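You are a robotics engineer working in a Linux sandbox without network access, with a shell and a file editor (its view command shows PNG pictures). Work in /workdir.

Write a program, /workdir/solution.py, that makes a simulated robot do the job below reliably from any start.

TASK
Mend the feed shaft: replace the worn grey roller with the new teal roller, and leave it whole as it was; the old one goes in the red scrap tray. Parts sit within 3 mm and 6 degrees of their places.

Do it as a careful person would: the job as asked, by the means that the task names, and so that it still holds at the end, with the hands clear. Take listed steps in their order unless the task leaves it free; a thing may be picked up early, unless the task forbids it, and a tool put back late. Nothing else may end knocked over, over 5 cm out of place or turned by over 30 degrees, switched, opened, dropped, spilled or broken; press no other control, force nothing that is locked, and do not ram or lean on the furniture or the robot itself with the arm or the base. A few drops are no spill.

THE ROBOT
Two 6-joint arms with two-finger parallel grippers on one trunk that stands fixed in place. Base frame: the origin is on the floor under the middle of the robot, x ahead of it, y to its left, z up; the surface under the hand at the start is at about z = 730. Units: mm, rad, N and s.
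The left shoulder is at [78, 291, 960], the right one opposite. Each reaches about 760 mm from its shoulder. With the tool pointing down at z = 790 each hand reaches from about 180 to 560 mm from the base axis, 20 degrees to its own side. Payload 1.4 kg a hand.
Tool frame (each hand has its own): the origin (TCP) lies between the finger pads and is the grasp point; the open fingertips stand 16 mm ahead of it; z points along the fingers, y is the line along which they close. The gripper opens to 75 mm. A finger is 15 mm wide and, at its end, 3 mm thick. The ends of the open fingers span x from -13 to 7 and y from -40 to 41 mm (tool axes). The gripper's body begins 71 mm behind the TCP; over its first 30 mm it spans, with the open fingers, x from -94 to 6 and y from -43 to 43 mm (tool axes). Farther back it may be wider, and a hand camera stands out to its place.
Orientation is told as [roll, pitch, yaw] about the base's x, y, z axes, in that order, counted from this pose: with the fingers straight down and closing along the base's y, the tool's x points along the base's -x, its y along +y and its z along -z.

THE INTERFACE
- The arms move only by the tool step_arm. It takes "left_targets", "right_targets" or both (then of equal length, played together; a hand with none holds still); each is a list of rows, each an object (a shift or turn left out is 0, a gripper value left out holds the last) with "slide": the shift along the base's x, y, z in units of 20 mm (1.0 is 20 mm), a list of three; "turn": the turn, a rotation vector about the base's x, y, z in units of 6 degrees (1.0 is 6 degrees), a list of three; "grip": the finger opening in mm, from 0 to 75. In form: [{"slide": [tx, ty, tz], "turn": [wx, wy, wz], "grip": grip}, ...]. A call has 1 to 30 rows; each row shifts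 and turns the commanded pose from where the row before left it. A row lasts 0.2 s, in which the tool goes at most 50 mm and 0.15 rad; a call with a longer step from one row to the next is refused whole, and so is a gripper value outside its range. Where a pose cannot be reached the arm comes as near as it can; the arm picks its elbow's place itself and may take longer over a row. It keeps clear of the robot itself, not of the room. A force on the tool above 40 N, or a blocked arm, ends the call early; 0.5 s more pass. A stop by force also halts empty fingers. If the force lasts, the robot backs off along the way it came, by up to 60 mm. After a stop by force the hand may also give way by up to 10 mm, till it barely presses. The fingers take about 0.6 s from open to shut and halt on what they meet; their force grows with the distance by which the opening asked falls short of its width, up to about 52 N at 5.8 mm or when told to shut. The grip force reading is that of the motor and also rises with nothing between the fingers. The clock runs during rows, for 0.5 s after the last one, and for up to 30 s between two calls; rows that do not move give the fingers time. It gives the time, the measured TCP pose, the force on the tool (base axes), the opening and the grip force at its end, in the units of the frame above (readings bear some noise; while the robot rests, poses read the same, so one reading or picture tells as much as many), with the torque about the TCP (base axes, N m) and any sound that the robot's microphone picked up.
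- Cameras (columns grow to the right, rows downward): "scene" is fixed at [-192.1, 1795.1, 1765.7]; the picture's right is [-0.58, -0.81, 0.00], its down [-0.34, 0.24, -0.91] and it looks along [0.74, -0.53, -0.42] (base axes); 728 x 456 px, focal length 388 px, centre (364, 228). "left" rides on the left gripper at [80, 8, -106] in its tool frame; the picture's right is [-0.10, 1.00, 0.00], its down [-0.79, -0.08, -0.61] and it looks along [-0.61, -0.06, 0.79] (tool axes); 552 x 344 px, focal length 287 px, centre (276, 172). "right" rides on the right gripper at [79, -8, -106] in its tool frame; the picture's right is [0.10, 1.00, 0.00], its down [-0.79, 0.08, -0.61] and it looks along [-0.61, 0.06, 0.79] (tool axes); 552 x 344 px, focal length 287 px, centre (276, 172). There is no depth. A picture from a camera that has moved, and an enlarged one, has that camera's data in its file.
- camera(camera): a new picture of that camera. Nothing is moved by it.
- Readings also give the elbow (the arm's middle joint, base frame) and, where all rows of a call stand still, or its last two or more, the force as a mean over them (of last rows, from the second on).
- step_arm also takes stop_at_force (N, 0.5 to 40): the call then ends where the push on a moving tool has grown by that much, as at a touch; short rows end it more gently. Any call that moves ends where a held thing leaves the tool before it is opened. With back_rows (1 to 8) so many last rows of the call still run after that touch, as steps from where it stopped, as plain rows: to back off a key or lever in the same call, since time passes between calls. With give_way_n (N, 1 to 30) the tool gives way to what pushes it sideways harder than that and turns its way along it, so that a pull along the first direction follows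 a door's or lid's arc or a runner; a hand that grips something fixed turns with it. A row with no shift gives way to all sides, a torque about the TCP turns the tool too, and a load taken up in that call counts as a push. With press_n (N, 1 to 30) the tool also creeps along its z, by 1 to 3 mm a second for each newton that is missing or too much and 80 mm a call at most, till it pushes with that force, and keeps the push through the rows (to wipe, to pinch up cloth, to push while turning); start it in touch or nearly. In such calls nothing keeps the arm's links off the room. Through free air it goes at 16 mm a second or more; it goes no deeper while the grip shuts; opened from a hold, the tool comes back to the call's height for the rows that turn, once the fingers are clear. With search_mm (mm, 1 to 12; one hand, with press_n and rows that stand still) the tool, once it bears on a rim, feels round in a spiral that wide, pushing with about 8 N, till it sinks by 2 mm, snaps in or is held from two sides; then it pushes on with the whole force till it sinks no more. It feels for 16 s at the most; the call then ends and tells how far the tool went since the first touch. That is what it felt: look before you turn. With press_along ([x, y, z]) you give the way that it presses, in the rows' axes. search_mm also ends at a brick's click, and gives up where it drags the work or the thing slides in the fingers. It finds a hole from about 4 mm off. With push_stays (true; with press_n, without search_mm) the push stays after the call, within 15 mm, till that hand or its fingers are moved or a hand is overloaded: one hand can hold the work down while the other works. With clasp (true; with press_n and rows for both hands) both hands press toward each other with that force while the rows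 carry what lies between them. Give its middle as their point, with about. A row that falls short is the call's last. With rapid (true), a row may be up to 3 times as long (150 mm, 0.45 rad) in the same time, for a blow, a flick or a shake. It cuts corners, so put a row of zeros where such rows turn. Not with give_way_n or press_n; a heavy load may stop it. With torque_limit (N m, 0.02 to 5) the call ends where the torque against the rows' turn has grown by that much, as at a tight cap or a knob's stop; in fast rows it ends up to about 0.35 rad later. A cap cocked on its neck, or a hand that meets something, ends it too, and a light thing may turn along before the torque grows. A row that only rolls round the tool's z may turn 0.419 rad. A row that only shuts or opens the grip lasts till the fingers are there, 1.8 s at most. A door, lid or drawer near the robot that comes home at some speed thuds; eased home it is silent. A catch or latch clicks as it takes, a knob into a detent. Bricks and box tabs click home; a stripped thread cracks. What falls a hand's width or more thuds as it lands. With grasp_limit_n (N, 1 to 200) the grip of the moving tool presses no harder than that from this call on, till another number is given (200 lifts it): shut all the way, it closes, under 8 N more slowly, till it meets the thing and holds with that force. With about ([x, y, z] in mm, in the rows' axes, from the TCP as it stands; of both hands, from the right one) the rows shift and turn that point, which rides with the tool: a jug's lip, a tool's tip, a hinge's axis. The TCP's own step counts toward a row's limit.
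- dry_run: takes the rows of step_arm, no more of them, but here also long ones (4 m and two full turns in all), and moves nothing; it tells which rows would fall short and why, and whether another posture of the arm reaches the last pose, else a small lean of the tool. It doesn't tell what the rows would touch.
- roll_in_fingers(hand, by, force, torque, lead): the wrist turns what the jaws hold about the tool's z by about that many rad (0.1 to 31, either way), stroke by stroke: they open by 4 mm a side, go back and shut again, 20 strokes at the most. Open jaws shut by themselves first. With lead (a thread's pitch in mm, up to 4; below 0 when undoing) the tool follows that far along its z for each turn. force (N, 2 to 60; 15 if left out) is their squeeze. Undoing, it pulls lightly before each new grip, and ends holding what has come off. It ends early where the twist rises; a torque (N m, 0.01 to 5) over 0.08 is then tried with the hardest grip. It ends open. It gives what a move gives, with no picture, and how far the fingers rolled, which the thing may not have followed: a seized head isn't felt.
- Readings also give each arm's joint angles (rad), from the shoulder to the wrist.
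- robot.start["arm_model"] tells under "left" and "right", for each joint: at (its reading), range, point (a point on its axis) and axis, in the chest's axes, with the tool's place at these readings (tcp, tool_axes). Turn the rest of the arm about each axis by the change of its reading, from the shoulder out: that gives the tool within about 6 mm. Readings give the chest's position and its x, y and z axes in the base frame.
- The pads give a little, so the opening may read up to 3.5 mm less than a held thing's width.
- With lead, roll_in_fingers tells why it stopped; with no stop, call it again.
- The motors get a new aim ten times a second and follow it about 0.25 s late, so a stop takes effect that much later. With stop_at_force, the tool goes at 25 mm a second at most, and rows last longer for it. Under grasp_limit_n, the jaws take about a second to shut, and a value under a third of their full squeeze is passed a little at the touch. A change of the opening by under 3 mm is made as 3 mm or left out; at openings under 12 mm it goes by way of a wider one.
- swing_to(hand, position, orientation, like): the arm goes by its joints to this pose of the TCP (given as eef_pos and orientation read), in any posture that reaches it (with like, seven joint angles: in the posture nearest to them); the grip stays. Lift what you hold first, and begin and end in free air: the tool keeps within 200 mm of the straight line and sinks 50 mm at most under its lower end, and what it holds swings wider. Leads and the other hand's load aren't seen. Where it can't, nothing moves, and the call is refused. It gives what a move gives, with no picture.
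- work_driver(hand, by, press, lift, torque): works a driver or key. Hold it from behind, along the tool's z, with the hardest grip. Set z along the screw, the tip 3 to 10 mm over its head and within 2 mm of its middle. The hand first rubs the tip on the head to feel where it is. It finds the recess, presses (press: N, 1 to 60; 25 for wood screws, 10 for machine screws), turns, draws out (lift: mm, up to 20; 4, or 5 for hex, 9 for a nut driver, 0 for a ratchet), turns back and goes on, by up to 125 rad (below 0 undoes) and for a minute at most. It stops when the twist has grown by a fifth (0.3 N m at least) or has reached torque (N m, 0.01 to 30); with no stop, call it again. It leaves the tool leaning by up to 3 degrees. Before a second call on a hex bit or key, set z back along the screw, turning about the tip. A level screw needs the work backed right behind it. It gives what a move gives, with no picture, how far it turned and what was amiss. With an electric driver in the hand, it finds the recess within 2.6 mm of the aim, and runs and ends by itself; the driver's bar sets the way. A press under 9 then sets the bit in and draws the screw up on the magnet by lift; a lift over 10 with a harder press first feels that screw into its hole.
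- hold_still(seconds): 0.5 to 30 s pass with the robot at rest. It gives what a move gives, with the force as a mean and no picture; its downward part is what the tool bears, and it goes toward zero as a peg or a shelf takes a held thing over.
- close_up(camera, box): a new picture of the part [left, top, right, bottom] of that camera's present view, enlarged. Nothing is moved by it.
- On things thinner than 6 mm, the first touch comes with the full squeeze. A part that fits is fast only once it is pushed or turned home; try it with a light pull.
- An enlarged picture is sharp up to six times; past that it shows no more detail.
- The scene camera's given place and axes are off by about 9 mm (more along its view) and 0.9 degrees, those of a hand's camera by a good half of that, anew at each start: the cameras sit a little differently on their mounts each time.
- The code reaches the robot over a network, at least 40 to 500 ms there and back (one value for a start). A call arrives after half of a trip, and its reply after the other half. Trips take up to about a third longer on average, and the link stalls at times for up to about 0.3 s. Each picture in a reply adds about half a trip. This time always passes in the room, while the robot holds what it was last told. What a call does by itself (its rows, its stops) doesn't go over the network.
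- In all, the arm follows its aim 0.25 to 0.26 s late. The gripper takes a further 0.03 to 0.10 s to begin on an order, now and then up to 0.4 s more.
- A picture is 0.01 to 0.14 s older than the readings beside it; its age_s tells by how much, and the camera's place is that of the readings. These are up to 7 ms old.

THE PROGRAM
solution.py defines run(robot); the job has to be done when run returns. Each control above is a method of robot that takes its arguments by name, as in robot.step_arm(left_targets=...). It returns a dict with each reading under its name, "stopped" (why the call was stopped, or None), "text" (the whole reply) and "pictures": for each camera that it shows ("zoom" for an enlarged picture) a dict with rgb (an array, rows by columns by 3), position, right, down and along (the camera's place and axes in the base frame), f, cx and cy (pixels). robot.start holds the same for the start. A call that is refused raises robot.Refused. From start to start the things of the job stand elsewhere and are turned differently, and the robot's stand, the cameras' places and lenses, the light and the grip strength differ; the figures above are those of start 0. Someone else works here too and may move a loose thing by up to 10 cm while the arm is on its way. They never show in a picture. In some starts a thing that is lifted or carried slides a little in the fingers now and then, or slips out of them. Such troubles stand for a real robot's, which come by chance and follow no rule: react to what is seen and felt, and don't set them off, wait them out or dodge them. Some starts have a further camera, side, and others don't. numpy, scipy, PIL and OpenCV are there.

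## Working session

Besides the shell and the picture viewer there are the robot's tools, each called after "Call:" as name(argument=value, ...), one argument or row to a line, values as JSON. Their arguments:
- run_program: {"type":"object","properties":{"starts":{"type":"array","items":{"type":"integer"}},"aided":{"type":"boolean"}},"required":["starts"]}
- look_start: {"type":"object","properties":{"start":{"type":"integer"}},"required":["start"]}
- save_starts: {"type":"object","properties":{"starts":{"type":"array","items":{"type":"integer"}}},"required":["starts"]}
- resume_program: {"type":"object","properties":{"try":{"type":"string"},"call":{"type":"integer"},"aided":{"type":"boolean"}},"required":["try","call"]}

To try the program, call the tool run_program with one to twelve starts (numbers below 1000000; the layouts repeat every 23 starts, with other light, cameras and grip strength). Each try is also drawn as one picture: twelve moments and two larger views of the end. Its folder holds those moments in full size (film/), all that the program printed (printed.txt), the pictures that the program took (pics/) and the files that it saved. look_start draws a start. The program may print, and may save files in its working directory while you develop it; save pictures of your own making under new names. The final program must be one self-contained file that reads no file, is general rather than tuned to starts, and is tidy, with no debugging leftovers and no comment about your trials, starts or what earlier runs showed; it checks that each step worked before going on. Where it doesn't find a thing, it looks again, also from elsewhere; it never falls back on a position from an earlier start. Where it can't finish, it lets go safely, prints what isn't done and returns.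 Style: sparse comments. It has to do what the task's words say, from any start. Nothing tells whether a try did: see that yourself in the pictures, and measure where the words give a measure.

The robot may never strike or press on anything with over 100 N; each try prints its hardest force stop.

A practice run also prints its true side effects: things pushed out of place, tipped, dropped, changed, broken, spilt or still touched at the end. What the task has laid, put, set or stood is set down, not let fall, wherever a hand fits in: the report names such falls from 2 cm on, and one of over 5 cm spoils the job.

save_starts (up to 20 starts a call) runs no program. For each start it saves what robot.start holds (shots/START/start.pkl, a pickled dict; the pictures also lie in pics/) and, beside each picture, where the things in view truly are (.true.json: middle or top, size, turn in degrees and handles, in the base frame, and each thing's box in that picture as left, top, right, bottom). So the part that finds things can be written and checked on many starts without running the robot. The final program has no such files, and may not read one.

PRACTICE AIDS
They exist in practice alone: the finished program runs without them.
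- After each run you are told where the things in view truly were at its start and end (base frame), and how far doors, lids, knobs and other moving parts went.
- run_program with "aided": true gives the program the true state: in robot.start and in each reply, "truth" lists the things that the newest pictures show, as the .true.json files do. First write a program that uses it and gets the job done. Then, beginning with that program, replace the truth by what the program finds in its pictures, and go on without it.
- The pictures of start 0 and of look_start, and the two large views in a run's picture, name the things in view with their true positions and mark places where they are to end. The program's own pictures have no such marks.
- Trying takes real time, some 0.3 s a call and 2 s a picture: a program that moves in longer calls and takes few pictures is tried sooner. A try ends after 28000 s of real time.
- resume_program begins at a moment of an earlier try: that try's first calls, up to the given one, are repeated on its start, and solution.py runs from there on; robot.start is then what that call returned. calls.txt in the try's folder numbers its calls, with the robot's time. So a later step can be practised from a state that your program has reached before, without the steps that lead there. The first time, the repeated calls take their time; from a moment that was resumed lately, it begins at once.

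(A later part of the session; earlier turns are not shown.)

```bash
cd /workdir; cat src/d_hand.py src/e_cell.py
```

```text
Shot = namedtuple("Shot", "picture camera read q gap beside")


class Hand:
    def __init__(self, robot, side, sounds):
        start = robot.start
        self.robot, self.side, self.sounds, self.other = robot, side, sounds, None
        self.arm = Arm(start["arm_model"][side], Pose(start["chest position"], np.array(start["chest axes"]).T))
        self.shoulder = self.arm.points[0]
        self.offsets, self.lag, self.mount = np.zeros(6), np.zeros(6), Pose()
        self.white = white_of(start["pictures"][side]["rgb"])
        self.note(start)
        self.command = self.read
        self.whole = self.load = self.seen = self.held = None
        self.blocked = False
        self.home = Pose([260, np.sign(self.shoulder[1]) * 340, TABLE + 230], attitude(0, rad(10)))

    def note(self, reply):
        side = self.side
        turn = Rotation.from_euler("xyz", reply[side + "_orientation"]).as_matrix()
        self.read = Pose(reply[side + "_eef_pos"], turn @ attitude(0, 0))
        self.q = np.array(reply[side + "_joint angles"])[JOINTS]
        self.gap, self.force = reply[side + "_finger_gap"], np.array(reply[side + "_ft_force"])

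    def drift(self, q):
        """What takes the tool's pose as read to its pose in the world."""
        return self.arm.forward(q + self.offsets)[0] * self.arm.forward(q)[0].inv

    @property
    def pose(self):
        return self.drift(self.q) * self.read

    @property
    def lost_load(self):
        return self.load and self.gap < 6

    def yaw_to(self, point):
        return bearing((point - self.shoulder).T)

    def aim(self, goal, push=(0, 0, 0)):
        """The command that holds the tool at goal while it pushes with that force."""
        q = self.q + self.arm.inverse(goal)[0] - self.arm.inverse(self.pose)[0]
        tool, jacobian = self.arm.forward(q)
        bent = self.arm.forward(q + jacobian[:3].T @ push / 1000 / JOINT_STIFFNESS)[0]
        wanted = bent * tool.inv * self.drift(q).inv * goal
        return Pose(wanted.p + self.lag[:3], spin(self.lag[3:]) @ wanted.R)

    def play(self, rows, **options):
        """Runs the rows and tells whether all of them were carried out."""
        for first in range(0, len(rows), 30):
            try:
                reply = self.robot.step_arm(**{self.side + "_targets": rows[first:first + 30]}, **options)
            except self.robot.Refused as refusal:
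                self.rebase()
                raise Trouble(f"a move was refused: {refusal}") from None
            self.note(reply)
            self.other.note(reply)
            self.sounds += [sound for sound in reply.get("heard", "").split(", ") if sound in ("snap", "pop")]
            self.blocked = bool(reply["stopped"])
            done = not self.blocked and "out of reach" not in reply["text"]
            if not done:
                self.rebase()
            if self.lost_load:
                raise Trouble(f"the {self.load.name} slipped out of the {self.side} hand")
            if not done:
                return False
        return True

    def rebase(self):
        self.command = Pose(self.read.p + self.lag[:3], spin(self.lag[3:]) @ self.read.R)

    def move(self, *goals, step=40, push=(0, 0, 0), learn=0.4, rest=1, **options):
        """Goes through the goals by at most step a row; learn is the share of the final miss to allow for later."""
        rows = []
        for goal in goals:
            command = self.aim(goal, push)
            shift, turn = command.p - self.command.p, spin_of(command.R @ self.command.R.T)
            count = int(max(norm(shift) / step, norm(turn) / 0.12)) + 1
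            rows += [{"slide": (shift / count / 20).tolist(), "turn": (turn / count / rad(6)).tolist()}] * count
            self.command = command
        done = self.play(rows + [{}] * rest, **options)
        if done:
            lag = np.r_[self.command.p - self.read.p, spin_of(self.command.R @ self.read.R.T)]
            self.lag += learn * (lag - self.lag)
        return done

    def raised(self, pose, height):
        """The pose lifted to a height, with the fingers leaning out or in as far as the reach demands."""
        hinge = heading(self.yaw_to(pose.p) - np.pi / 2)
        place = pose.p + UP * max(height - pose.p[2], 0)
        poses = [Pose(place, spin(hinge * lean) @ pose.R) for lean in rad([0, 12, -15, 24, -30, 40, -45])]
        return next((pose for pose in poses if self.arm.reaches(pose, 0.06)), poses[0])

    def travel(self, goal, alone=True):
        """Goes up, across above everything on the table, and down to the goal; alone, the other hand makes room."""
        if alone:
            self.other.withdraw()
        for _ in range(2):
            here = self.pose
            height = max(TABLE + 185, min(here.p[2], goal.p[2]))
            first, last = self.raised(here, height), self.raised(goal, height)
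            route = [first, self.raised(first.toward(last, 0.5), height), last] * (not alike(here, goal, 60, 0.3))
            if self.move(*route, goal) or alike(self.pose, goal, 15, 0.1):
                return
            if self.blocked:
                break
        self.arm.missed = self.arm.missed[-3:] + [goal]
        raise Trouble(f"the {self.side} hand didn't get where it should")

    def withdraw(self):
        if norm(self.pose.p - self.home.p) > 30:
            self.travel(self.home, alone=False)

    def viewpoints(self, point, distance, turn):
        """Poses from which the camera sees a point clear of the fingers."""
        for share, pitch in product((1, 0.5, 0), rad([15, 25, 5, -5, 35, -15])):
            pose = looking_at(point, distance, self.yaw_to(point) + share * turn, pitch, rad(22))
            if self.arm.reaches(pose):
                yield pose

    def approach(self, goal, back, within=1.4, tries=3):
        """Comes to the goal the same way at each try, so that the joints' friction can be allowed for."""
        for _ in range(tries):
            self.move(goal + back, step=15, learn=0, rest=0)
            self.move(goal, step=4, learn=0.7)
            if norm(self.pose.p - goal.p) < within:
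                return

    def feel_down(self, force, depth=0, **options):
        """Lets the load sink as far as it goes under a light push."""
        self.play([{}] * min(3 + int(depth / 2.5), 30), press_n=force, press_along=[0, 0, -1], **options)
        self.rebase()

    def grip(self, opening):
        self.load = None
        self.play([{"grip": float(opening)}, {}, {}], grasp_limit_n=200)

    def squeeze(self, force):
        self.play([{"grip": 0.0}, {}], grasp_limit_n=force)

    def close_on(self, part, place, width):
        self.grip(0)
        if not min(width, part.body.radius + part.body.flat) - 4.5 < self.gap < max(width, 2 * part.body.radius) + 2:
            self.grip(min(width + 20, 75))
            raise Trouble(f"the fingers missed the {part.name}")
        self.load = part
        self.seen = self.held = part.pinched(self.pose.inv * place, self.gap)

    def carrying(self, place):
        """The tool pose that brings the load to a place."""
        return place * self.held.inv

    def touch_down(self, goal):
        """Lowers the load till it bears on something, and tells how far above the goal that was."""
        for force in (4, 6, 9):
            self.move(goal - 8 * UP, step=2, learn=0, rest=0, stop_at_force=force)
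            if self.pose.p[2] - goal.p[2] < 3:
                break
        return self.pose.p[2] - goal.p[2]

    def slide(self, goal):
        """Moves the load along the shaft, easing it free where it binds."""
        way = unit(goal.p - self.pose.p)
        self.move(goal + way * min(5 - norm(goal.p - self.pose.p), 0), step=3, learn=0, rest=0)
        for attempt in range(6):
            if self.move(goal, step=5, learn=0, stop_at_force=6 + attempt):
                return
            here = goal - way * (norm(goal.p - self.pose.p) + 2)
            self.rock(here, way, rad(3))
        raise Trouble(f"the {self.load.name} sticks on the shaft")

    def rock(self, tool, axis, angle, **options):
        """Turns the load to and fro about its middle."""
        middle = (tool * self.held).p
        turns = [Pose(middle, spin(axis * angle * k)) * Pose(-middle) for k in (0, 1, -1, 0)]
        self.move(*[turn * tool for turn in turns], step=2, learn=0, **options)

    def shoot(self, point=None, span=None):
        """A picture, enlarged to span millimetres from top to bottom round the point if one is given."""
        if point is None:
            self.whole = self.framed(self.robot.camera(camera=self.side)["pictures"][self.side])
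            return self.whole
        whole = self.view(self.whole._replace(read=self.read, q=self.q), bare=True)
        half = whole.size / 2 * np.clip(span / whole.grain(point) / whole.size[1], 1 / 6, 1)
        middle = np.clip(whole.project(point), half, whole.size - half)
        box = np.round(np.r_[middle - half, middle + half]).astype(int).tolist()
        return self.framed(self.robot.close_up(camera=self.side, box=box)["pictures"]["zoom"])

    def framed(self, picture):
        axes = Rotation.from_matrix(np.array([picture[k] for k in ("right", "down", "along")]).T).as_matrix()
        picture = dict(picture, rgb=np.uint8(np.minimum(picture["rgb"] / self.white + 0.5, 255)))
        return Shot(picture, self.read.inv * Pose(picture["position"], axes), self.read, self.q, self.gap,
                    (self.other.read, self.other.q, self.other.gap))

    def view(self, shot, bare=False):
        tool = self.drift(shot.q) * shot.read
        read, q, gap = shot.beside
        blocks = [] if bare else gripper_blocks(tool, shot.gap)[1:] + gripper_blocks(self.other.drift(q) * read, gap)
        return View(shot.picture, tool * self.mount * shot.camera, blocks)

    def look(self, point=None, span=None):
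        return self.view(self.shoot(point, span))

    def calibrate_mount(self, shots):
        """Finds where the camera truly sits from the outline of the fingers."""
        views = [View(shot.picture, shot.camera) for shot in shots]
        shape = partial(finger_outline, shots[0].gap)
        shifts = grid((14, 0.7), (14, 0.7), (18, 2)) @ views[0].camera.R.T
        widest = sorted(views, key=lambda view: view.focal)[:3]
        start = Pose(shifts[sum(match(view, shape, Pose(), shifts) for view in widest).argmax()])
        found = fit(views, shape, start, (5, 5, 0.006, 0.006), (4, 3, 2, 2))
        self.mount = found.pose.inv
        return found.quality


def calibrate_joints(hands, sightings, guess):
    """Finds the joint offsets that make all sightings (hand, shot, stand in tool axes) agree on one upright stand."""
    def misses(x):
        for hand, offsets in zip(hands, x[2:].reshape(-1, 6)):
            hand.offsets = offsets.copy()
        middle = np.r_[x[:2], TABLE + 60]
        seen = [hand.drift(shot.q) * shot.read * stand for hand, shot, stand in sightings]
        return np.concatenate([np.r_[pose(60 * UP) - middle, 150 * pose.axis[:2]] for pose in seen] + [x[2:] / 0.05])

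    start = np.r_[guess[:2], np.zeros(6 * len(hands))]
    best = least_squares(misses, start, loss="soft_l1", f_scale=1.5, x_scale=np.r_[1, 1, [0.003] * 6 * len(hands)]).x
    return np.r_[best[:2], TABLE], np.median(np.abs(misses(best)))
class Cell:
    """What is known of the table, and the ways to find it out."""

    def __init__(self, robot):
        self.sounds = ["snap"]  # the cap's snaps and pops so far; it starts out fast
        self.hands = self.left, self.right = Hand(robot, "left", self.sounds), Hand(robot, "right", self.sounds)
        self.left.other, self.right.other = self.right, self.left
        self.stand = self.tray = self.table = None
        self.stack = [WORN] + MENDED[1:]
        self.places, self.last_seen = {}, {}
        self.tried, self.avoided = [], []  # places searched in vain, and places where something was in the way
        self.setbacks = 0

    @property
    def variation(self):
        """From -1 to 1, another after each setback, so that a second look is from elsewhere."""
        return np.sin(2.4 * self.setbacks)

    @property
    def cap_fast(self):
        return self.sounds[-1] == "snap"

    def seat(self, part, height=None):
        return self.stand * Pose(UP * (part.seat if height is None else height))

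    def scan(self):
        """Pictures of the whole table, as (hand, shot)."""
        scans = []
        for hand in self.hands:
            side = np.sign(hand.shoulder[1])
            for yaw, pitch in ((15, 3), (25, 28), (-15, 20)):
                place = [290, side * (190 + 50 * self.variation), TABLE + 260]
                hand.travel(Pose(place, attitude(rad(-side * yaw), rad(pitch))))
                scans.append((hand, hand.shoot()))
        return scans

    def past_stand(self, view):
        """The view, told that the stand hides what lies behind it."""
        return view.without(grid((22, 22), (22, 22), (68, 68)) + self.stand.p + 68 * UP)

    def survey(self):
        scans = self.scan()
        middle, reach = np.array([500, 0, TABLE]), (210, 360)
        for place in search([hand.view(shot) for hand, shot in scans], unkeyed(assembly(self.stack)), middle, reach):
            sightings = self.calibrate(place)
            if sightings:
                break
        else:
            raise Trouble("the feed shaft wasn't found")
        close = [hand.view(shot) for hand, shot, _ in sightings]
        self.turn_stand(close, [hand.drift(shot.q) * shot.read * stand for hand, shot, stand in sightings])
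        views = [self.past_stand(hand.view(shot)) for hand, shot in scans]
        self.table = TableMap(views + [self.past_stand(view) for view in close], self.stand)
        self.tray = self.tray_in(views, middle)
        for point in self.candidates(views, NEW)[:1]:
            self.last_seen[NEW] = point

    def calibrate(self, place):
        """Looks at the stand from several sides and calibrates both arms on it."""
        shape, sightings = unkeyed(assembly(self.stack)), []
        for hand in self.hands:
            shots, stand = [], Pose(place)
            for pitch, turn, back, height in ((8, 0, 130, 170), (29, 29, 110, 120), (46, 0, 130, 90),
                                              (29, -29, 110, 120), (29, 0, 90, 130)):
                yaw = hand.yaw_to(stand.p) + rad(turn + 10 * self.variation)
                goal = Pose(stand.p + height * UP - back * heading(yaw), attitude(yaw, rad(pitch)))
                if not hand.arm.reaches(goal, 0.05):
                    continue
                hand.move(goal) if shots else hand.travel(goal)
                shot = hand.shoot(stand(60 * UP), 210)
                found = track(hand.view(shot), shape, stand, 25 if shots else 55, (30, 30, 0.1, 0.01), 0.06)
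                if found:
                    shots.append(shot)
                    stand = found
                elif not shots:
                    break
            if len(shots) < 3:
                return None
            hand.calibrate_mount(shots)
            for shot in shots:
                found = track(hand.view(shot), shape, stand, 25, (30, 30, 0.1, 0.01), 0.06)
                sightings += [(hand, shot, shot.read.inv * found)] if found else []
        place, error = calibrate_joints(self.hands, sightings, place)
        if error > 1.5:
            raise Trouble("the views of the shaft don't agree")
        self.stand = Pose(place)
        return sightings

    def turn_stand(self, views, poses):
        """Finds which way the shaft's flat faces from the flat of the roller on it."""
        shape = assembly(self.stack)
        poses = [Pose(pose.p, swing(UP, pose.axis)) for pose in poses]
        turn = best_turn(views, [s if s.radius > s.flat > 5 else s._replace(edges="") for s in shape], poses)
        fits = [fit([view], shape, pose.turned(turn), (3, 3, 0.02, 0.2)) for view, pose in zip(views, poses)]
        self.stand = upright(self.stand.p, turn + np.median([wrap(found.pose.yaw - turn) for found in fits]))

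    def unknown_ground(self, points):
        """Which points are over something other than table, board or tray that may be tall, being far enough off."""
        far = norm(points[:, :2]) > norm(self.stand.p[:2]) - 20
        return far & self.table.foreign[self.table.index(points)] & ~self.over_tray(points, 40)

    def over_tray(self, points, margin):
        tray = np.inf if self.tray is None else self.tray
        return norm((points - tray)[..., :2]) < 60 + margin

    def clear_above(self, points):
        return not (self.unknown_ground(points) & (points[:, 2] < TABLE + 285)).any()

    def face(self, hand, point, turn=0.0, distance=330):
        """Brings the hand's camera to bear on a point from above, if it can."""
        for away in (distance, 410, 490):
            for pose in hand.viewpoints(point, away, rad(turn + 12 * self.variation)):
                if self.clear_above(pose(gripper_points(75))):
                    hand.travel(pose)
                    return True
        return False

    def sight_stand(self, hand):
        """Updates the stand's pose from a new picture, which it returns."""
        view = hand.look(self.stand(62 * UP), 175)
        found = track(view, assembly(self.stack), upright([*self.stand.p[:2], TABLE], self.stand.yaw), 10,
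                      (5, 3, 0.01, 0.001))
        if not found:
            raise Trouble("the shaft isn't where it was")
        self.stand = found
        if WORN in self.stack and GEAR in self.stack:
            gear = fit([view], GEAR.solids[:2], self.seat(GEAR), (0.5, 1, 0.001, 0.001)).pose
            self.stand = found.turned(tooth_phase(view, gear))
        return view

    def seated(self, view, part):
        solids = [solid for solid in part.solids if solid.edges != "o"]
        found = fit([view], solids, hunt(view, solids, self.seat(part), 2), (0.5, 1.5, 0.001, 0.05))
        near = norm(found.pose.p - self.seat(part).p) < 4
        return near and found.quality > 0.4 and colour_share(view, solids, found.pose)[0] > 0.5

    def find_stand(self):
        """Finds the stand again, and whether a missing part has come down its shaft."""
        hand, shape, old = self.left, unkeyed(assembly(self.stack)), np.r_[self.stand.p[:2], TABLE]
        views, poses = [], []
        for turn in (25, -25):
            self.face(hand, self.stand(70 * UP), turn, 290)
            places = [self.stand.p] if poses else [old] + search([hand.look()], shape, old, (120, 120), 2)
            for place in places:
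                view = hand.look(place + 62 * UP, 190)
                found = track(view, shape, upright(place, self.stand.yaw), 12, (10, 2, 0.01, 0.001))
                if found:
                    self.stand, views, poses = found, views + [view], poses + [found]
                    break
        if not poses:
            raise Trouble("the feed shaft wasn't found again")
        if self.stack and norm(self.stand.p - old) > 8:
            self.turn_stand(views, poses)
        for part in [WORN] + MENDED:
            if self.is_lost(part) and part.seat == MENDED[len(self.stack) % 5].seat and self.seated(views[-1], part):
                self.stack.append(part)

    def is_lost(self, part):
        return part not in [*self.stack, *self.places, self.left.load, self.right.load]

    @staticmethod
    def tray_in(views, near):
        """The middle of the scrap tray, from the view that shows it most completely."""
        best = (0.35, None)
        for view in views:
            pixels = blob(view, "red", near)
            if pixels is not None:
                points = view.at_height(pixels, TABLE + 20)[:, :2].astype(np.float32)
                centre, sides, _ = cv2.minAreaRect(points)
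                best = min(best, (np.abs(np.array(sides) / 128 - 1).max(), np.r_[centre, TABLE + 4]), key=lambda b: b[0])
        return best[1]

    def find_tray(self, hand):
        tray = self.tray
        for _ in range(3):
            if tray is None:
                tray = self.tray_in([owner.view(shot) for owner, shot in self.scan()], self.stand.p)
            if tray is not None and self.face(hand, tray, distance=380):
                expected, tray = tray, self.tray_in([hand.look()], tray)
                if tray is not None and norm(tray - expected) < 25:
                    self.tray = tray
                    return
        raise Trouble("the scrap tray wasn't found")

    def candidates(self, views, part):
        """Where the part may lie, the likeliest first."""
        cells = (grid((270, 3), (570, 3), (0, 1)) + [470, 0, TABLE]).reshape(181, -1, 3)
        weights = 1.0 * (norm(cells - self.stand.p) > 30)
        weights *= np.min([norm((cells - hand.shoulder)[..., :2]) for hand in self.hands], 0) < 690
        if part.colour not in HUES:
            known = [place(other.corners) for other, place in self.places.items()] + [self.stand(corners_of(STAND))]
            views = [reduce(View.without, known, view) for view in views]
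            room, board = self.table.at(cells)
            weights *= np.where(self.over_tray(cells, 55) | (board > -12), 1, np.clip(room / 24, 0.05, 1))
            weights *= np.clip((norm(cells - self.stand.p) - 45) / 25, 0, 1)
        for point in self.tried:
            weights[norm((cells - point)[..., :2]) < 25] *= 0.3
        if part in self.last_seen:
            weights /= 1 + (norm((cells - self.last_seen[part])[..., :2]) / 200) ** 2
        return likely_places(views, part, cells + (part.middle + 2 * UP), weights)

    def two_views(self, point):
        """Close views of a point from different sides, as (hand, view)."""
        for hand, turn in product(sorted(self.hands, key=lambda hand: norm(hand.shoulder - point)), (-30, 30)):
            if self.face(hand, point, turn):
                view = self.past_stand(hand.look(point, 110))
                if view.shows(point[None])[0]:
                    yield hand, view

    def inspect(self, part, point):
        """Notes the part's pose if two views show it near the point."""
        for _ in range(2):
            views = list(islice(self.two_views(point), 2))
            found = recognise([view for _, view in views], part, point) if len(views) == 2 else None
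            if found is None or not -12 < part.foot(found)[2] - TABLE < 26:
                return False
            expected, point = point, found(part.middle)
            if norm(point - expected) < 18:
                break
        if part is GEAR and stands(found):
            view = views[-1][0].look(point, 50)
            found = track(view, unkeyed(part.solids), found, 5, (3, 1, 0.001, 0.001))
            if not found:
                return False
            found = found.turned(key_turn(view, found))
            found = found.turned(tooth_phase(view, found))
        self.places[part] = found
        return True

    def find(self, part):
        """Looks for a part where it was last seen, then all over the table."""
        if part in self.last_seen and self.inspect(part, self.last_seen[part]):
            return
        views = [self.past_stand(hand.view(shot)) for hand, shot in self.scan()]
        for point in self.candidates(views, part):
            if self.inspect(part, point):
                return self.tried.clear()
            self.tried.append(point)
        raise Trouble(f"the {part.name} wasn't found")

    def lose(self, part, point):
        self.places.pop(part, None)
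        self.last_seen[part] = np.r_[point[:2], TABLE + 4] + part.middle
```

```bash
cd /workdir; cat src/f_plan.py
```

```text
OPENING = 20  # how much wider than a part the fingers open

# the tool's pose in the part's frame, the part's width there, and a penalty for being off square
Grasp = namedtuple("Grasp", "tool width skew")


def grasps(part):
    """The ways of holding an upright part by its sides."""
    radius, flat = part.body.radius, part.body.flat

    def grasp(yaw, width, centre=0.0, skew=0.0):
        return Grasp(tip_at([centre, 0, part.hold] - 3 * heading(yaw), yaw, part.pitch), width, skew)

    if not part.flatted:
        return [grasp(rad(yaw), 2 * radius) for yaw in (range(15, 360, 30) if part.keyed else range(0, 360, 10))]
    return ([grasp(rad(end + skew), 2 * radius, skew=rad(abs(skew)) / 4)
             for end in (0, 180) for skew in (-22, -11, 0, 11, 22)]
            + [grasp(rad(yaw), radius + flat, (flat - radius) / 2) for yaw in (-90, 90)])


def loose_grasps(part, place):
    """The ways of taking a part by its sides or ends however it lies, with the fingertips just clear of the surface."""
    floor, middle = part.foot(place)[2], UP * (part.body.low + part.body.high) / 2
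    lean = bearing(place.axis if abs(place.axis[2]) < 0.99 else place.R[:, 0])
    for yaw, pitch in product(lean + rad(np.arange(0, 360, 10)), rad([52, 45, 36, 25, 10, -10, -25])):
        axes = attitude(yaw, pitch)
        across = axes[:, 1] @ place.R
        if not 0.1 < abs(across[2]) < 0.995:
            extent = (part.corners - middle) @ across
            tool = Pose(place(middle + across * (extent.max() + extent.min()) / 2) - 9 * axes[:, 2], axes)
            tool += UP * max(floor + 2.5 - tool([TIP, TIP * [-1, 1, 1]])[:, 2].min(), 0)
            on_corner = part.flatted and 0.38 < abs(across[0]) < 0.99
            yield Grasp(place.inv * tool, np.ptp(extent), min(3 * abs(across[2]), 0.5) + 0.6 * on_corner)


def release_pitches(part, held, standing):
    """Tool pitches at which a part that is let go ends standing, or else on its side, as (its lean, pitch)."""
    if abs(held.axis[1]) > 0.7:
        return [] if standing else [(0, rad(25)), (0, rad(10))]
    level, options = np.arctan2(-held.axis[0], -held.axis[2]), set()
    turns, leeway = ((0, 180)[:1 + part.reversible], 25) if standing else ((-90, 90), 7 if part is GEAR else 18)
    for best, (low, high) in product(wrap(level + rad(turns)), rad([(-38, 56), (-32, 50), (-26, 44), (-20, 38)])):
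        options.add((abs(best - np.clip(best, low, high)), np.clip(best, low, high)))
    return sorted(option for option in options if option[0] < rad(leeway))


def facing(tool):
    """The yaw of a tool pose."""
    return bearing(tool.R[:, 1]) - np.pi / 2


def strain(hand, tool, lean=0.0):
    """How far a tool pose is turned from the arm's easiest yaw."""
    return abs(wrap(facing(tool) - hand.yaw_to(tool.p) - lean))


def stretch(hand, spots, yaws, pitch):
    """How far tool poses at these spots and yaws lie outside the arm's comfortable range."""
    ways = np.stack([np.cos(yaws), np.sin(yaws)], -1)
    wrist, camera = (spots[:, None, :2] + ways * (attitude(0, pitch) @ point)[0] for point in (WRIST, CAMERA))
    away = norm(wrist - hand.shoulder[:2])
    return np.max([away - 480 - 130 * min(pitch, 0), 240 - away, 240 - camera[..., 0], 0 * away], 0) / 40


def settled(part, axes):
    """How a part comes to rest when it is let go so turned."""
    if part.reversible and axes[2, 2] < 0:
        axes = axes * [1, -1, -1]
    return swing(axes[:, 2], UP) @ axes if axes[2, 2] > 0.7 else axes


class Planner(Cell):
    def touches(self, points, margin, part=None):
        """Which points come within a margin of the loose things other than a part."""
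        hit = self.over_tray(points, 8 + margin) & (points[:, 2] < TABLE + 38) & (part is not WORN)
        for other, place in self.places.items():
            if other is not part:
                near = norm((points - place(other.middle))[:, :2]) < other.body.radius + margin
                hit |= near & (points[:, 2] < place(other.corners)[:, 2].max() + 4 + margin)
        return hit

    def fits(self, hand, tool, gap, part, landing=False):
        """Whether the hand can come down to a pose without touching anything but the part; a landing needs more room."""
        if strain(hand, tool) > rad(80) or norm((tool.p - hand.other.home.p)[:2]) < 225:
            return False
        points, margin = tool(gripper_points(round(gap))), max(7 - 2 * self.setbacks, 1) + 5 * landing
        height = points[:, 2] - TABLE
        apart = norm((points - self.stand.p)[:, :2]) - margin
        hit = (height < -4) | (apart < 22) & (height < 140 + margin) | (apart < 46) & (height < 20 + margin)
        hit |= self.touches(points, margin, part) & ~(self.over_tray(points, -12) & self.over_tray(tool.p[None], -12))
        room, board = self.table.at(points)
        if landing:
            hit |= (room < 4) & (board > -24) & (height < BOARD) | self.unknown_ground(points)
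            hit |= self.table.foreign[self.table.index(points)] & (height < 38)
        else:
            hit |= (board > 0) & (height < BOARD - 3 - self.setbacks)
            hit |= self.unknown_ground(points) & (norm(points[:, :2]) > norm(tool.p[:2]) + 70)
        return (not hit.any() and hand.arm.reaches(tool, 0.14 if landing else 0.1)
                and hand.arm.reaches(tool + 60 * UP, 0.09 if landing else 0.05))

    def spots(self, part):
        """Free places on the table or the board, the handiest first."""
        spots = self.stand.p + grid((260, 14), (420, 14), (0, 1))
        room, board = self.table.at(spots)
        spots[:, 2] = TABLE + BOARD * (board > 0)
        room, apart = np.maximum(room, board - 4), norm(spots - self.stand.p)
        good = (room > part.body.radius + 16) & (apart > 88) & ~self.over_tray(spots, 35)
        good &= (norm(spots[:, :2]) < norm(self.stand.p[:2]) + 40) | (board > 0)
        for other, place in self.places.items():
            if other is not part:
                good &= norm((spots - place(other.middle))[:, :2]) > max(56 - 4 * self.setbacks, 44)
        for point in self.avoided:
            good &= norm((spots - point)[:, :2]) > 45
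        cost = apart - 3 * np.minimum(room, 55) + 0.3 * np.abs(norm((spots - self.left.shoulder)[:, :2]) - 450)
        return spots[good][np.argsort(cost[good])]

    def landings(self, hand, part, held, gap, pitch, spots):
        """Poses at which the hand, so pitched, can let go of a part that sits thus in its fingers."""
        options = sorted(product(range(len(spots)), range(-60, 61, 10)), key=lambda pair: pair[0] + pair[1] ** 2 / 50)
        for index, turn in options:
            spot = spots[index]
            place = part.resting(spot, attitude(hand.yaw_to(spot) + rad(turn), pitch) @ held.R)
            if self.fits(hand, place * held.inv, gap + OPENING, part, landing=len(spots) > 1):
                yield place

    def shaft_grasps(self, part, hands):
        """The hands and grasps that suit a part on the shaft, the easiest first."""
        options = []
        for hand, grasp in product(hands, grasps(part)):
            lean = -np.sign(hand.shoulder[1]) * rad(10 + 15 * self.variation)
            options.append((strain(hand, self.seat(part) * grasp.tool, lean) + grasp.skew, hand, grasp))
        for cost, hand, grasp in sorted(options, key=lambda option: option[0]):
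            tools = [self.seat(part, height) * grasp.tool for height in (part.seat, SHAFT_TOP + 30)]
            tools.append(tools[0] - 50 * heading(facing(tools[0])))
            if cost < rad(52) and all(hand.arm.reaches(tool) for tool in tools):
                yield hand, grasp

    def suiting(self, part):
        """The hands and grasps with which a part may go on to where it belongs."""
        if part is WORN:
            return [(self.left, grasp) for grasp in grasps(part)]
        return list(self.shaft_grasps(part, self.hands if part is NEW else [self.left]))

    def taker(self, part, place, suiting, limit=70):
        """The first of these hands and grasps that can take the part where it stands, and the part's pose."""
        options = [(hand, grasp, place) for hand, grasp in suiting if stands(place)]
        if not part.keyed:
            options = [(hand, grasp, upright(place.p, place.yaw + rad(turn)))
                       for hand, grasp, _ in options[:1] for turn in sorted(range(-180, 180, 10), key=abs)]
        for most, (hand, grasp, place) in product((40, limit), options):
            tool = place * grasp.tool
            if strain(hand, tool) < rad(most) and self.fits(hand, tool, grasp.width + OPENING, part):
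                return hand, grasp, place
        return None

    def next_effort(self, part, axes, suiting, spots, yaws):
        """How awkward the next grasp is after letting go at each spot and yaw; axes is the part's turn at yaw zero."""
        standing = axes[2, 2] > 0.7
        if not standing:
            ways = [(hand, yaws + bearing(-end * axes[:, 2]), 0)
                    for hand in self.hands for end in (1, -1)[:1 + part.reversible]]
        elif part.keyed:
            ways = [(hand, yaws + facing(Pose(R=axes) * grasp.tool), grasp.skew) for hand, grasp in suiting]
        else:
            ways = [(self.left, 0 * yaws + self.left.yaw_to(spots)[:, None], 0)]
        return np.min([wrap(yaw - hand.yaw_to(spots)[:, None]) ** 2 + skew
                       + stretch(hand, spots, yaw, part.pitch if standing else rad(45)) for hand, yaw, skew in ways], 0)

    def relays(self, part, source, suiting, standing):
        """The ways to move a part and leave it standing, or else lying, as (hand, grasp, landing); the easiest first."""
        spots, turns, options = self.spots(part), rad(np.arange(-70, 71, 10)), []
        spots = np.vstack([spots[:30:2], spots[30::3]])
        crowding = np.linspace(0, 0.4, len(spots))[:, None]
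        for hand, grasp in product(self.hands, loose_grasps(part, source)):
            tool, pitches = source * grasp.tool, release_pitches(part, grasp.tool.inv, standing)
            if not pitches or not self.fits(hand, tool, grasp.width + OPENING, part):
                continue
            effort = 0.5 * strain(hand, tool) ** 2 + grasp.skew + 0.2 * abs(tool.axis[2] + 0.8) + crowding + 0.5 * turns ** 2
            yaws = hand.yaw_to(spots)[:, None] + turns
            for lean, pitch in pitches:
                axes = settled(part, attitude(0, pitch) @ grasp.tool.inv.R)
                costs = effort + 2 * (lean + stretch(hand, spots, yaws, pitch))
                costs += self.next_effort(part, axes, suiting, spots, yaws)
                options += [(row.min(), hand, grasp, spot, yaw[row.argmin()], pitch)
                            for row, spot, yaw in zip(costs, spots, yaws)]
        for _, hand, grasp, spot, yaw, pitch in sorted(options, key=lambda option: option[0])[:6000]:
            place = part.resting(spot, attitude(yaw, pitch) @ grasp.tool.inv.R)
            if self.fits(hand, place * grasp.tool, grasp.width + OPENING, part, landing=True):
                yield hand, grasp, place

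    def plan_relay(self, part):
        """A hand, grasp and landing after which the part can be taken where it belongs, or at least be stood up."""
        source, suiting = self.places[part], self.suiting(part)
        for standing in (True, False):
            first, tried = None, [source]
            for hand, grasp, place in islice(self.relays(part, source, suiting, standing), 400):
                rest = part.resting(part.foot(place), settled(part, place.R))
                if len(tried) > 30 or any(alike(rest, other, 25, 0.15) for other in tried):
                    continue
                if self.taker(part, rest, suiting, 55) if standing else any(self.relays(part, rest, suiting, True)):
                    return hand, grasp, place
                first, tried = first or (hand, grasp, place), tried + [rest]
            if first:
                return first
        raise Trouble(f"the {part.name} is out of reach")

    def holding_pose(self, hand):
        """Where the hand's shut fingertips press on the stand's foot from the side."""
        for turn, pitch in product((0, 12, -10, 24, 36), (55, 45)):
            yaw = hand.yaw_to(self.stand.p) + rad(turn)
            axes = attitude(yaw, rad(pitch), rad(-90))
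            tool = Pose(self.stand.p + (BASE_TOP + 2) * UP - 19 * heading(yaw) - 16 * axes[:, 2], axes)
            if hand.arm.reaches(tool, 0.05) and not self.touches((tool - 12 * heading(yaw))(gripper_points(0)), 8).any():
                return tool
        raise Trouble("the stand can't be held down")

    def lookouts(self, hand, tools, gap):
        """Poses from which the other hand sees the shaft's tip from the side, clear of this one at these poses."""
        taken = KDTree(np.vstack([tool(gripper_points(round(gap))) for tool in tools]))
        links, arm = KDTree(np.vstack([hand.arm.skeleton(tool) for tool in tools])), hand.other.arm
        for distance, spread, pitch in product((310, 350, 400), (75, 65, 85, 55, 100, 45), (28, 22, 38, 14)):
            yaw = facing(tools[0]) + np.sign(hand.shoulder[1]) * rad(spread)
            pose = looking_at(self.stand.p + 75 * UP, distance, yaw, rad(pitch), rad(40))
            points = pose(gripper_points(75))
            if (taken.query(points)[0].min() > 25 and self.clear_above(points) and arm.reaches(pose, 0.05)
                    and links.query(arm.skeleton(pose))[0].min() > 125):
                yield pose
```

```bash
cd /workdir; cat src/g_job.py
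```

```text
class Job(Planner):
    def __init__(self, robot):
        super().__init__(robot)
        self.watched = False

    @staticmethod
    def fit_load(hand, view, start):
        """The load may slide between the pads; it is taken to have swung there only where that is plain."""
        spread = (3, 3, 0.001, 0.03 if hand.load.flatted else 0.001)
        steady = fit([view], hand.load.solids, start, spread)
        swung = fit([view], hand.load.solids, steady.pose, spread, hinge=hand.pose.R[:, 1])
        plain = norm(swung.pose.axis - steady.pose.axis) > rad(4) and swung.evidence > steady.evidence + 0.08 * steady.count
        return swung if plain else steady

    def see_load(self, hand):
        """Measures how the load sits in the fingers."""
        part, tool = hand.load, hand.pose
        view = hand.look((tool * hand.seen)(part.middle), 80)
        best, most = tool * hand.seen, 0
        for turn, reach in [(0, 5)] + [(turn, 20) for turn in range(-40, 41, 8)]:
            pose = tool * Pose(TIP / 2, spin([0, rad(turn), 0])) * Pose(-TIP / 2) * hand.seen
            shifts = grid((reach, 0.7), (0.7, 0.7), (reach, 0.7)) @ tool.R.T
            found = self.fit_load(hand, view, pose + shifts[match(view, part.solids, pose, shifts).argmax()])
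            moved = norm(found.pose(part.middle) - tool(hand.seen(part.middle)))
            evidence = found.evidence - found.count * (0.1 + moved / 100 + abs(turn) / 300)
            if evidence > most and (moved < 6 or colour_share(view, part.solids, found.pose)[0] > 0.5):
                best, most = found.pose, evidence
                if reach == 5 and found.quality > 0.55:
                    break
        hand.seen = hand.held = tool.inv * best

    def sight(self, hand, part):
        """Updates the pose of a loose part from close by, and tells whether it is still there."""
        place = self.places[part]
        view = hand.look(place(part.middle), 100)
        turn = 0.1 if part.flatted or abs(place.axis[2]) < 0.9 else 0.001
        found = track(view, part.solids, place, 22, (8, 1.5, 0.002, turn))
        if found and (part is not GEAR or norm(found.p - place.p) < 8):
            self.places[part] = found.turned(tooth_phase(view, found)) if part is GEAR and stands(found) else found
        else:
            self.lose(part, (found or place)(part.middle))
        return part in self.places

    def pick(self, hand, part, grasp):
        hand.grip(grasp.width + OPENING)
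        hand.travel(self.places[part] * grasp.tool + 45 * UP)
        if not self.sight(hand, part):
            raise Trouble(f"the {part.name} isn't where it was")
        place = self.places[part]
        tool = place * grasp.tool
        self.lose(part, place(part.middle))
        hand.move(tool + 32 * UP, step=12)
        hand.approach(tool, 10 * UP)
        hand.close_on(part, place, grasp.width)
        hand.move(tool + 40 * UP, step=12)
        self.see_load(hand)

    def lower(self, hand, place, clearance):
        """Lowers the load from a clearance above the place, and lets go once it bears on something."""
        part, axes = hand.load, hand.carrying(place).R
        hand.travel(hand.carrying(place) + (clearance + 20) * UP)
        self.see_load(hand)
        if not stands(place):
            place = part.resting(part.foot(place), axes @ hand.held.R)
        hand.move(hand.carrying(place) + clearance * UP, step=5)
        if hand.touch_down(hand.carrying(place)) > 14:
            self.avoided.append(place(part.middle))
            raise Trouble(f"something is in the way of the {part.name}")
        self.places[part] = part.resting(part.foot(hand.pose * hand.held), settled(part, place.R))
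        hand.grip(hand.gap + OPENING)
        hand.move(hand.pose + 48 * UP, step=15)

    def set_down(self, hand, place):
        part = hand.load
        self.lower(hand, place, 12)
        key_unsure = part is GEAR and WORN not in self.stack
        if key_unsure or not (stands(place) and self.sight(hand, part)):
            self.lose(part, place(part.middle))
            self.find(part)

    def park(self, hand):
        part = hand.load
        for _, pitch in release_pitches(part, hand.held, True) + release_pitches(part, hand.held, False) + [(0, rad(25))]:
            for place in self.landings(hand, part, hand.held, hand.gap, pitch, self.spots(part)):
                return self.set_down(hand, place)
        raise Trouble(f"there is no room for the {part.name}")

    def fetch(self, part):
        """Picks a part up in a way that suits where it belongs, standing it elsewhere first if need be."""
        for _ in range(5):
            taker = self.taker(part, self.places[part], self.suiting(part))
            if taker:
                hand, grasp, self.places[part] = taker
                self.pick(hand, part, grasp)
                return hand
            hand, grasp, place = self.plan_relay(part)
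            self.pick(hand, part, grasp)
            self.set_down(hand, place)
        raise Trouble(f"the {part.name} can't be taken the right way round")

    def hold_stand(self, hand):
        """Brings the shut fingertips onto the stand's foot and returns their pose."""
        tool = self.holding_pose(hand)
        way = heading(bearing(tool.axis))
        hand.grip(0)
        hand.travel(tool + (90 * UP - 60 * way), alone=False)
        hand.approach(tool + 3 * UP, 8 * UP - 12 * way, 2)
        for force in (5, 15):
            hand.move(tool, push=-force * UP, step=5, learn=0)
        return tool

    def free_stand(self, hand, tool):
        way = heading(bearing(tool.axis))
        hand.move(tool + 3 * UP, step=5)
        hand.move(tool + (10 * UP - 15 * way), tool + (90 * UP - 90 * way))
        hand.grip(75)
        hand.withdraw()

    def pull_cap(self, hand, holding):
        tool = hand.pose
        for force in range(4, 56, 3):
            if force % 9 == 4 and hand.other.force[2] < 28:
                hand.other.move(holding, push=-(24 + force / 2) * UP, step=5, learn=0)
            hand.move(tool + force / 6 * UP, push=force * UP, step=3, learn=0, rest=2)
            if hand.pose.p[2] - tool.p[2] > 12:
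                return self.sounds.append("pop")
        raise Trouble("the cap doesn't come off")

    def reach_for(self, part):
        """Brings the left hand's open fingers up to the topmost part on the shaft, and returns their grasp."""
        for hand, grasp in self.shaft_grasps(part, [self.left]):
            hand.grip(grasp.width + OPENING)
            tool = self.seat(part) * grasp.tool
            hand.travel(tool - 50 * heading(facing(tool)))
            self.sight_stand(hand)
            return grasp
        raise Trouble("the shaft is out of reach")

    def take_hold(self, part, grasp):
        tool = self.seat(part) * grasp.tool
        self.left.approach(tool, -12 * heading(facing(tool)))
        self.left.close_on(part, self.seat(part), grasp.width)
        self.stack.pop()

    def take_off(self, part):
        """Lifts the topmost part off the shaft with the left hand; for the cap, the right one holds the stand down."""
        hand, grasp = self.left, self.reach_for(part)
        if part is CAP:
            holding = self.hold_stand(hand.other)
            self.sight_stand(hand)
            self.take_hold(part, grasp)
            self.pull_cap(hand, holding)
            hand.move(hand.carrying(self.seat(part, SHAFT_TOP + 35)), step=10)
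            self.free_stand(hand.other, holding)
        else:
            self.take_hold(part, grasp)
            hand.slide(hand.carrying(self.seat(part, SHAFT_TOP + 12)))
            hand.move(hand.carrying(self.seat(part, SHAFT_TOP + 35)), step=10)
        return hand

    def scrap(self, hand):
        self.find_tray(hand)
        self.see_load(hand)
        for _, pitch in release_pitches(WORN, hand.held, True) + release_pitches(WORN, hand.held, False):
            for place in self.landings(hand, WORN, hand.held, hand.gap, pitch, [self.tray]):
                self.lower(hand, place, 34)
                return self.find_tray(hand)
        raise Trouble("the tray is out of reach")

    @property
    def scrapped(self):
        return (WORN in self.places and self.tray is not None
                and norm((self.places[WORN](WORN.middle) - self.tray)[:2]) < 50)

    def load_on_stand(self, hand):
        return self.stand.inv * hand.pose * hand.held

    def correction(self, view, part, place):
        """What puts a camera right against the stand; the part at its place hides some of that."""
        view, shape = view.without(place(part.corners)), assembly(self.stack)
        found = fit([view], shape, hunt(view, shape, self.stand, 6), (2, 1, 0.004, 0.002), prior=self.stand)
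        if found.quality < 0.3:
            raise Trouble("the shaft isn't where it was")
        return self.stand * found.pose.inv

    def gauge(self, hand):
        """Measures where the load is beside the shaft's tip, with both cameras."""
        part, place = hand.load, hand.pose * hand.seen
        view = hand.look(place.p - 20 * UP, 150)
        correction = self.correction(view, part, place)
        place = correction * place
        if self.watched:
            side_view = hand.other.look(self.stand(75 * UP), 175)
            side_view.camera = self.correction(side_view, part, place) * side_view.camera
            place = cross_check(correction(view.camera.p), side_view, part, place)
        hand.held = Pose(hand.pose.inv(place.p), hand.seen.R)

    def align(self, hand, turn):
        """Brings the load's bore over the shaft's tip."""
        def above(height):
            return hand.carrying(self.seat(hand.load, SHAFT_TOP + height).turned(turn))

        hand.move(hand.pose + UP * max(SHAFT_TOP + 8 - self.load_on_stand(hand).p[2], 0), above(14), step=5)
        self.see_load(hand)
        hand.move(above(9), step=4)
        self.gauge(hand)
        for _ in range(4):
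            hand.approach(above(4), 8 * UP, tries=1)
            self.gauge(hand)
            off = self.load_on_stand(hand)
            if norm(off.p[:2]) < 1.7 and norm(off.axis[:2]) < 0.035:
                return

    def threaded(self, hand):
        """Whether the shaft is in the load's bore; the cap goes on so little that only sight can tell."""
        if hand.load is CAP:
            self.see_load(hand)
            self.gauge(hand)
        aside, height = (3, CAP.seat + 4.5) if hand.load is CAP else (8, SHAFT_TOP - 12)
        off = self.load_on_stand(hand).p
        return norm(off[:2]) < aside and off[2] < height

    def thread(self, hand):
        part = hand.load
        for turn in (0, 0, 11, -11, 22, -22) if part.keyed else (0, 0, 0):
            self.align(hand, rad(turn))
            hand.feel_down(4, 6)
            if self.load_on_stand(hand).p[2] > SHAFT_TOP - 8:
                hand.feel_down(5, search_mm=3.5)
            if self.threaded(hand):
                return
        raise Trouble(f"the {part.name} doesn't go onto the shaft")

    def push_cap(self, hand, tool, most):
        """Pushes ever harder till the cap snaps home, then works it round in case it is down but cocked."""
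        pushes = [(force, 0 * UP) for force in range(4, most + 1, 4)]
        pushes += [(12, 3 * heading(facing(tool) + way)) for way in rad([0, 90, 180, 270, 0])]
        for force, aside in pushes:
            if not self.cap_fast and hand.pose.p[2] > tool.p[2] - 18:
                hand.move(tool + (aside - force / 8 * UP), push=-force * UP, step=3, learn=0, rest=2)
        for _ in range(2):
            hand.move(hand.pose + 2 * UP, step=3, learn=0)

    def sink(self, hand):
        """Lowers a threaded load to its seat; where it binds, a lighter grip lets it line up with the shaft."""
        for attempt in range(4):
            depth = self.load_on_stand(hand).p[2] - hand.load.seat
            if depth < 3:
                return
            if attempt:
                hand.squeeze(20)
                hand.rock(hand.carrying(self.seat(hand.load, hand.load.seat + depth + 2)), UP, rad(3))
            hand.feel_down(5 + attempt, depth)

    def leave_on_shaft(self, hand):
        """Seats a threaded load, lets go, backs away and looks whether it sits as it should."""
        part = hand.load
        if part is CAP:
            self.push_cap(hand, hand.carrying(self.seat(part)), 24)
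        else:
            self.sink(hand)
        self.lose(part, self.stand.p)
        hand.grip(hand.gap + OPENING)
        hand.move(hand.pose + 7 * UP, hand.pose + (7 * UP - 50 * heading(facing(hand.pose))), step=15)
        if not self.seated(self.sight_stand(hand), part):
            raise Trouble(f"the {part.name} isn't on its seat")
        self.stack.append(part)

    def watch(self, hand, lookout):
        try:
            hand.travel(lookout, alone=False)
        except Trouble:
            return False
        self.sight_stand(hand)
        return True

    def put_on(self, hand):
        tools = [hand.carrying(self.seat(hand.load, height)) for height in (SHAFT_TOP + 28, SHAFT_TOP, hand.load.seat)]
        hand.travel(tools[0])
        hand.other.grip(75)
        lookouts = islice(self.lookouts(hand, tools, hand.gap + OPENING), 3)
        self.watched = any(self.watch(hand.other, lookout) for lookout in lookouts)
        if not self.watched:
            hand.other.withdraw()
        self.thread(hand)
        self.leave_on_shaft(hand)

    def press_on_top(self):
        hand, top = self.left, (CAP.seat + CAP.length + 2) * UP
        yaw = hand.yaw_to(self.stand.p)
        pitch = next((pitch for pitch in rad([15, 22, 30]) if hand.arm.reaches(tip_at(self.stand(top + 50 * UP), yaw, pitch))),
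                     rad(36))
        hand.travel(tip_at(self.stand(top + 25 * UP), yaw, pitch) - 25 * heading(yaw))
        hand.grip(0)
        self.sight_stand(hand)
        tool = tip_at(self.stand(top), yaw, pitch) + 0.5 * heading(yaw)
        hand.approach(tool + 3 * UP, 9 * UP)
        self.push_cap(hand, tool, 36)
        hand.move(tool + 2 * UP, tool + 25 * UP, step=5)
        hand.grip(75)

    def press_by_sides(self):
        self.take_hold(CAP, self.reach_for(CAP))
        self.leave_on_shaft(self.left)

    def fasten_cap(self):
        for press in (self.press_on_top, self.press_by_sides) * 2:
            if not self.cap_fast:
                press()
        if not self.cap_fast:
            self.take_off(CAP)
            raise Trouble("the cap doesn't snap home")

    def retreat(self, hand):
        """Gets the hand clear of whatever it was at; a load on the shaft stays there."""
        if hand.lost_load:
            self.lose(hand.load, hand.pose.p)
            hand.load = None
        if hand.load and (self.cap_fast if hand.load is CAP else self.threaded(hand)):
            self.leave_on_shaft(hand)
        tool = hand.pose
        if not hand.load and self.stand and norm((tool.p - self.stand.p)[:2]) < 45 and tool.p[2] < TABLE + 145:
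            hand.move(tool + 4 * UP, tool + (10 * UP - 60 * unit(tool.axis * [1, 1, 0])), step=8, learn=0)
        hand.move(hand.pose + UP * max(TABLE + 185 - hand.pose.p[2], 0), step=15, learn=0)
        if not hand.load:
            hand.grip(75)

    def recover(self):
        for hand in self.hands:
            self.retreat(hand)
        if self.table:
            self.find_stand()
            for hand in self.hands:
                if hand.load:
                    self.park(hand)

    def step(self):
        """Does the next thing, and tells whether the job is done."""
        if not self.table:
            self.survey()
        elif lost := [part for part in [WORN] + MENDED if self.is_lost(part)]:
            self.find(lost[0])
        elif WORN in self.stack[-1:]:
            self.scrap(self.take_off(WORN))
        elif WORN in self.stack:
            self.park(self.take_off(self.stack[-1]))
        elif not self.scrapped:
            self.scrap(self.fetch(WORN))
        elif self.stack != MENDED:
            self.put_on(self.fetch(MENDED[len(self.stack)]))
        elif not self.cap_fast:
            self.fasten_cap()
        else:
            return self.check()
        return False

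    def check(self):
        """A last look at the shaft and the tray."""
        self.find_stand()
        tray = self.tray
        self.find_tray(self.left)
        if norm(self.tray - tray) > 15:
            self.lose(WORN, self.tray)
        return self.scrapped

    def left_undone(self):
        if not self.scrapped:
            yield "the worn roller isn't in the scrap tray"
        for part in MENDED:
            if part not in self.stack:
                yield f"the {part.name} isn't on the shaft"
        if CAP in self.stack and not self.cap_fast:
            yield "the cap isn't pressed home"

    def work(self):
        troubled = False
        while self.setbacks < 12:
            try:
                if troubled:
                    self.recover()
                troubled = False
                if self.step():
                    return
            except Trouble as trouble:
                print("Setback:", trouble)
                self.setbacks += 1
                troubled = True

    def finish(self):
        """Puts down whatever is still held and takes the hands clear."""
        for action, hand in product((self.retreat, self.park) * 3 + (Hand.withdraw,), self.hands):
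            try:
                if hand.load or action != self.park:
                    action(hand)
            except Trouble as trouble:
                print("Setback:", trouble)


def run(robot):
    job = Job(robot)
    job.work()
    job.finish()
    undone = list(job.left_undone())
    print("Not done: " + "; ".join(undone) if undone else "Done: the shaft is mended and the worn roller scrapped.")
```

```bash
cd /workdir; cat exp.py; cat build.sh; cat /tmp/tk5.py; cat /tmp/ld.py; cat /tmp/fk.sh; nproc
```

```text
trace(Job, 'pick', 'set_down', 'take_off', 'scrap', 'put_on', 'press_on_top', 'press_by_sides', 'push_cap', 'find', 'recover', 'check', enter=True)
trace(Job, 'see_load', 'sight', 'inspect', 'sight_stand', 'gauge', 'pull_cap', 'hold_stand', 'find_tray', 'seated', 'survey', 'find_stand', 'threaded', 'watch')
trace(Hand, 'touch_down', 'close_on', 'feel_down')


def body(c):
    c.work(); c.finish(); say('undone', list(c.left_undone()), 'setbacks', c.setbacks)


run = recorded(body)
#!/bin/bash
# usage: build.sh [extra files appended]
cd /workdir
python3 - "$@" <<'PY'
import sys,glob
parts=[open(f).read().strip('\n') for f in sorted(glob.glob('src/*.py'))]
open('lib.py','w').write('\n\n\n'.join(parts)+'\n')
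open('solution.py','w').write('\n\n\n'.join(parts+[open(f).read().strip('\n') for f in sys.argv[1:]])+'\n')
PY
python3 -c "import solution"
exec(open('/tmp/ld.py').read())
g=np.random.default_rng(0); out=[]
for run,n,P in pickle.load(open('/tmp/keys.pkl','rb')):
    P=wet(P); v=view_of(run,n); e=[]
    for k in range(3):
        Q=P.turned(g.uniform(-3,3))+np.r_[g.normal(0,.25,2),0]; Q=Q.turned(key_turn(v,Q)); e.append(np.degrees(wrap(Q.yaw-P.yaw)))
    out.append('%s:%s'%(run[9:],np.round(e).astype(int)))
print(' '.join(out))
import sys,pickle,numpy as np,cv2
sys.path.insert(0,'/workdir'); import rp
G=rp.namespace(); globals().update({k:v for k,v in G.items() if not k.startswith('__')})
fit=G['_fit']
_c={}
def load(run):
    if run not in _c:
        if len(_c)>1: _c.clear()
        st=pickle.load(open('/workdir/runs/'+run+'/states.pkl','rb')); _c[run]=(pickle.load(open('/workdir/runs/'+run+'/rec.pkl','rb')),st[0],st[1])
    return _c[run]
def views_at(run,call,k=0):
    log,states,fits=load(run); n,vs,shape,pose,q,share=[f for f in fits if f[0]==call][k]
    return [View(rp.picture(G,log,c),wet(cam),list(b)) for c,cam,b in vs],wet(shape),wet(pose)
def job_at(run,n):
    log,states,fits=load(run); n=max(k for k in states if k<=n)
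    class R: start=Spy.thaw(None,log[0][2]); Refused=KeyError; mark=staticmethod(lambda:None)
    c=Job(R)
    for o,d in zip((c,c.left,c.right),states[n]): o.__dict__.update({k:v for k,v in wet(d,c).items() if k!='squeeze'})
    return c
def view_of(run,call):
    log=load(run)[0]; c=job_at(run,call); h=getattr(c,log[call][1]['camera'])
    return h.view(h.framed(rp.picture(G,log,call)))
import re
RUNS=['042_start%d'%s for s in (4,6,7,8,11,14,15,16,17,19,32,41)]
def events(run,name):
    return [(int(m.group(1)),l.strip()) for l in open('/workdir/runs/'+run+'/printed.txt') if (m:=re.match(r'\[(\d+)\] +'+name+r'\b',l))]
def replayer(run,n):
    """job in its state after call n, whose picture calls return the following recorded pictures"""
    log=load(run)[0]; c=job_at(run,n); pos=[n]
    def nxt(**k):
        pos[0]+=1
        while log[pos[0]][0]=='step_arm': pos[0]+=1
        return {'pictures':{list(log[pos[0]][2]['pictures'])[0]:rp.picture(G,log,pos[0])}}
    class R: camera=close_up=staticmethod(nxt); mark=staticmethod(lambda:None)
    for h in c.hands:
        h.robot=R; h.note([r for nm,k,r in log[:n+1] if nm=='step_arm'][-1])
    R.job=c; G['FITS'].clear(); G['QUIET'][0]=True
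    return c
def label(im,t,x=1):
    m=int(im.shape[1]*(1-x)/2); im=im[:,m:im.shape[1]-m].copy(); cv2.putText(im,t,(3,14),0,.5,(0,255,255)); return im
def last_fit(k=-1):
    n,vs,shape,r=G['FITS'][k]; return vs,shape,r
#!/bin/bash
# fk.sh A B opts : two ranges in parallel
cd /workdir; export OMP_NUM_THREADS=1 OPENBLAS_NUM_THREADS=1; a=$1; b=$2; shift; shift
python3 fake.py $a "$@" > /tmp/f1.txt 2>&1 & python3 fake.py $b "$@" > /tmp/f2.txt 2>&1; wait; cat /tmp/f1.txt /tmp/f2.txt
2
```

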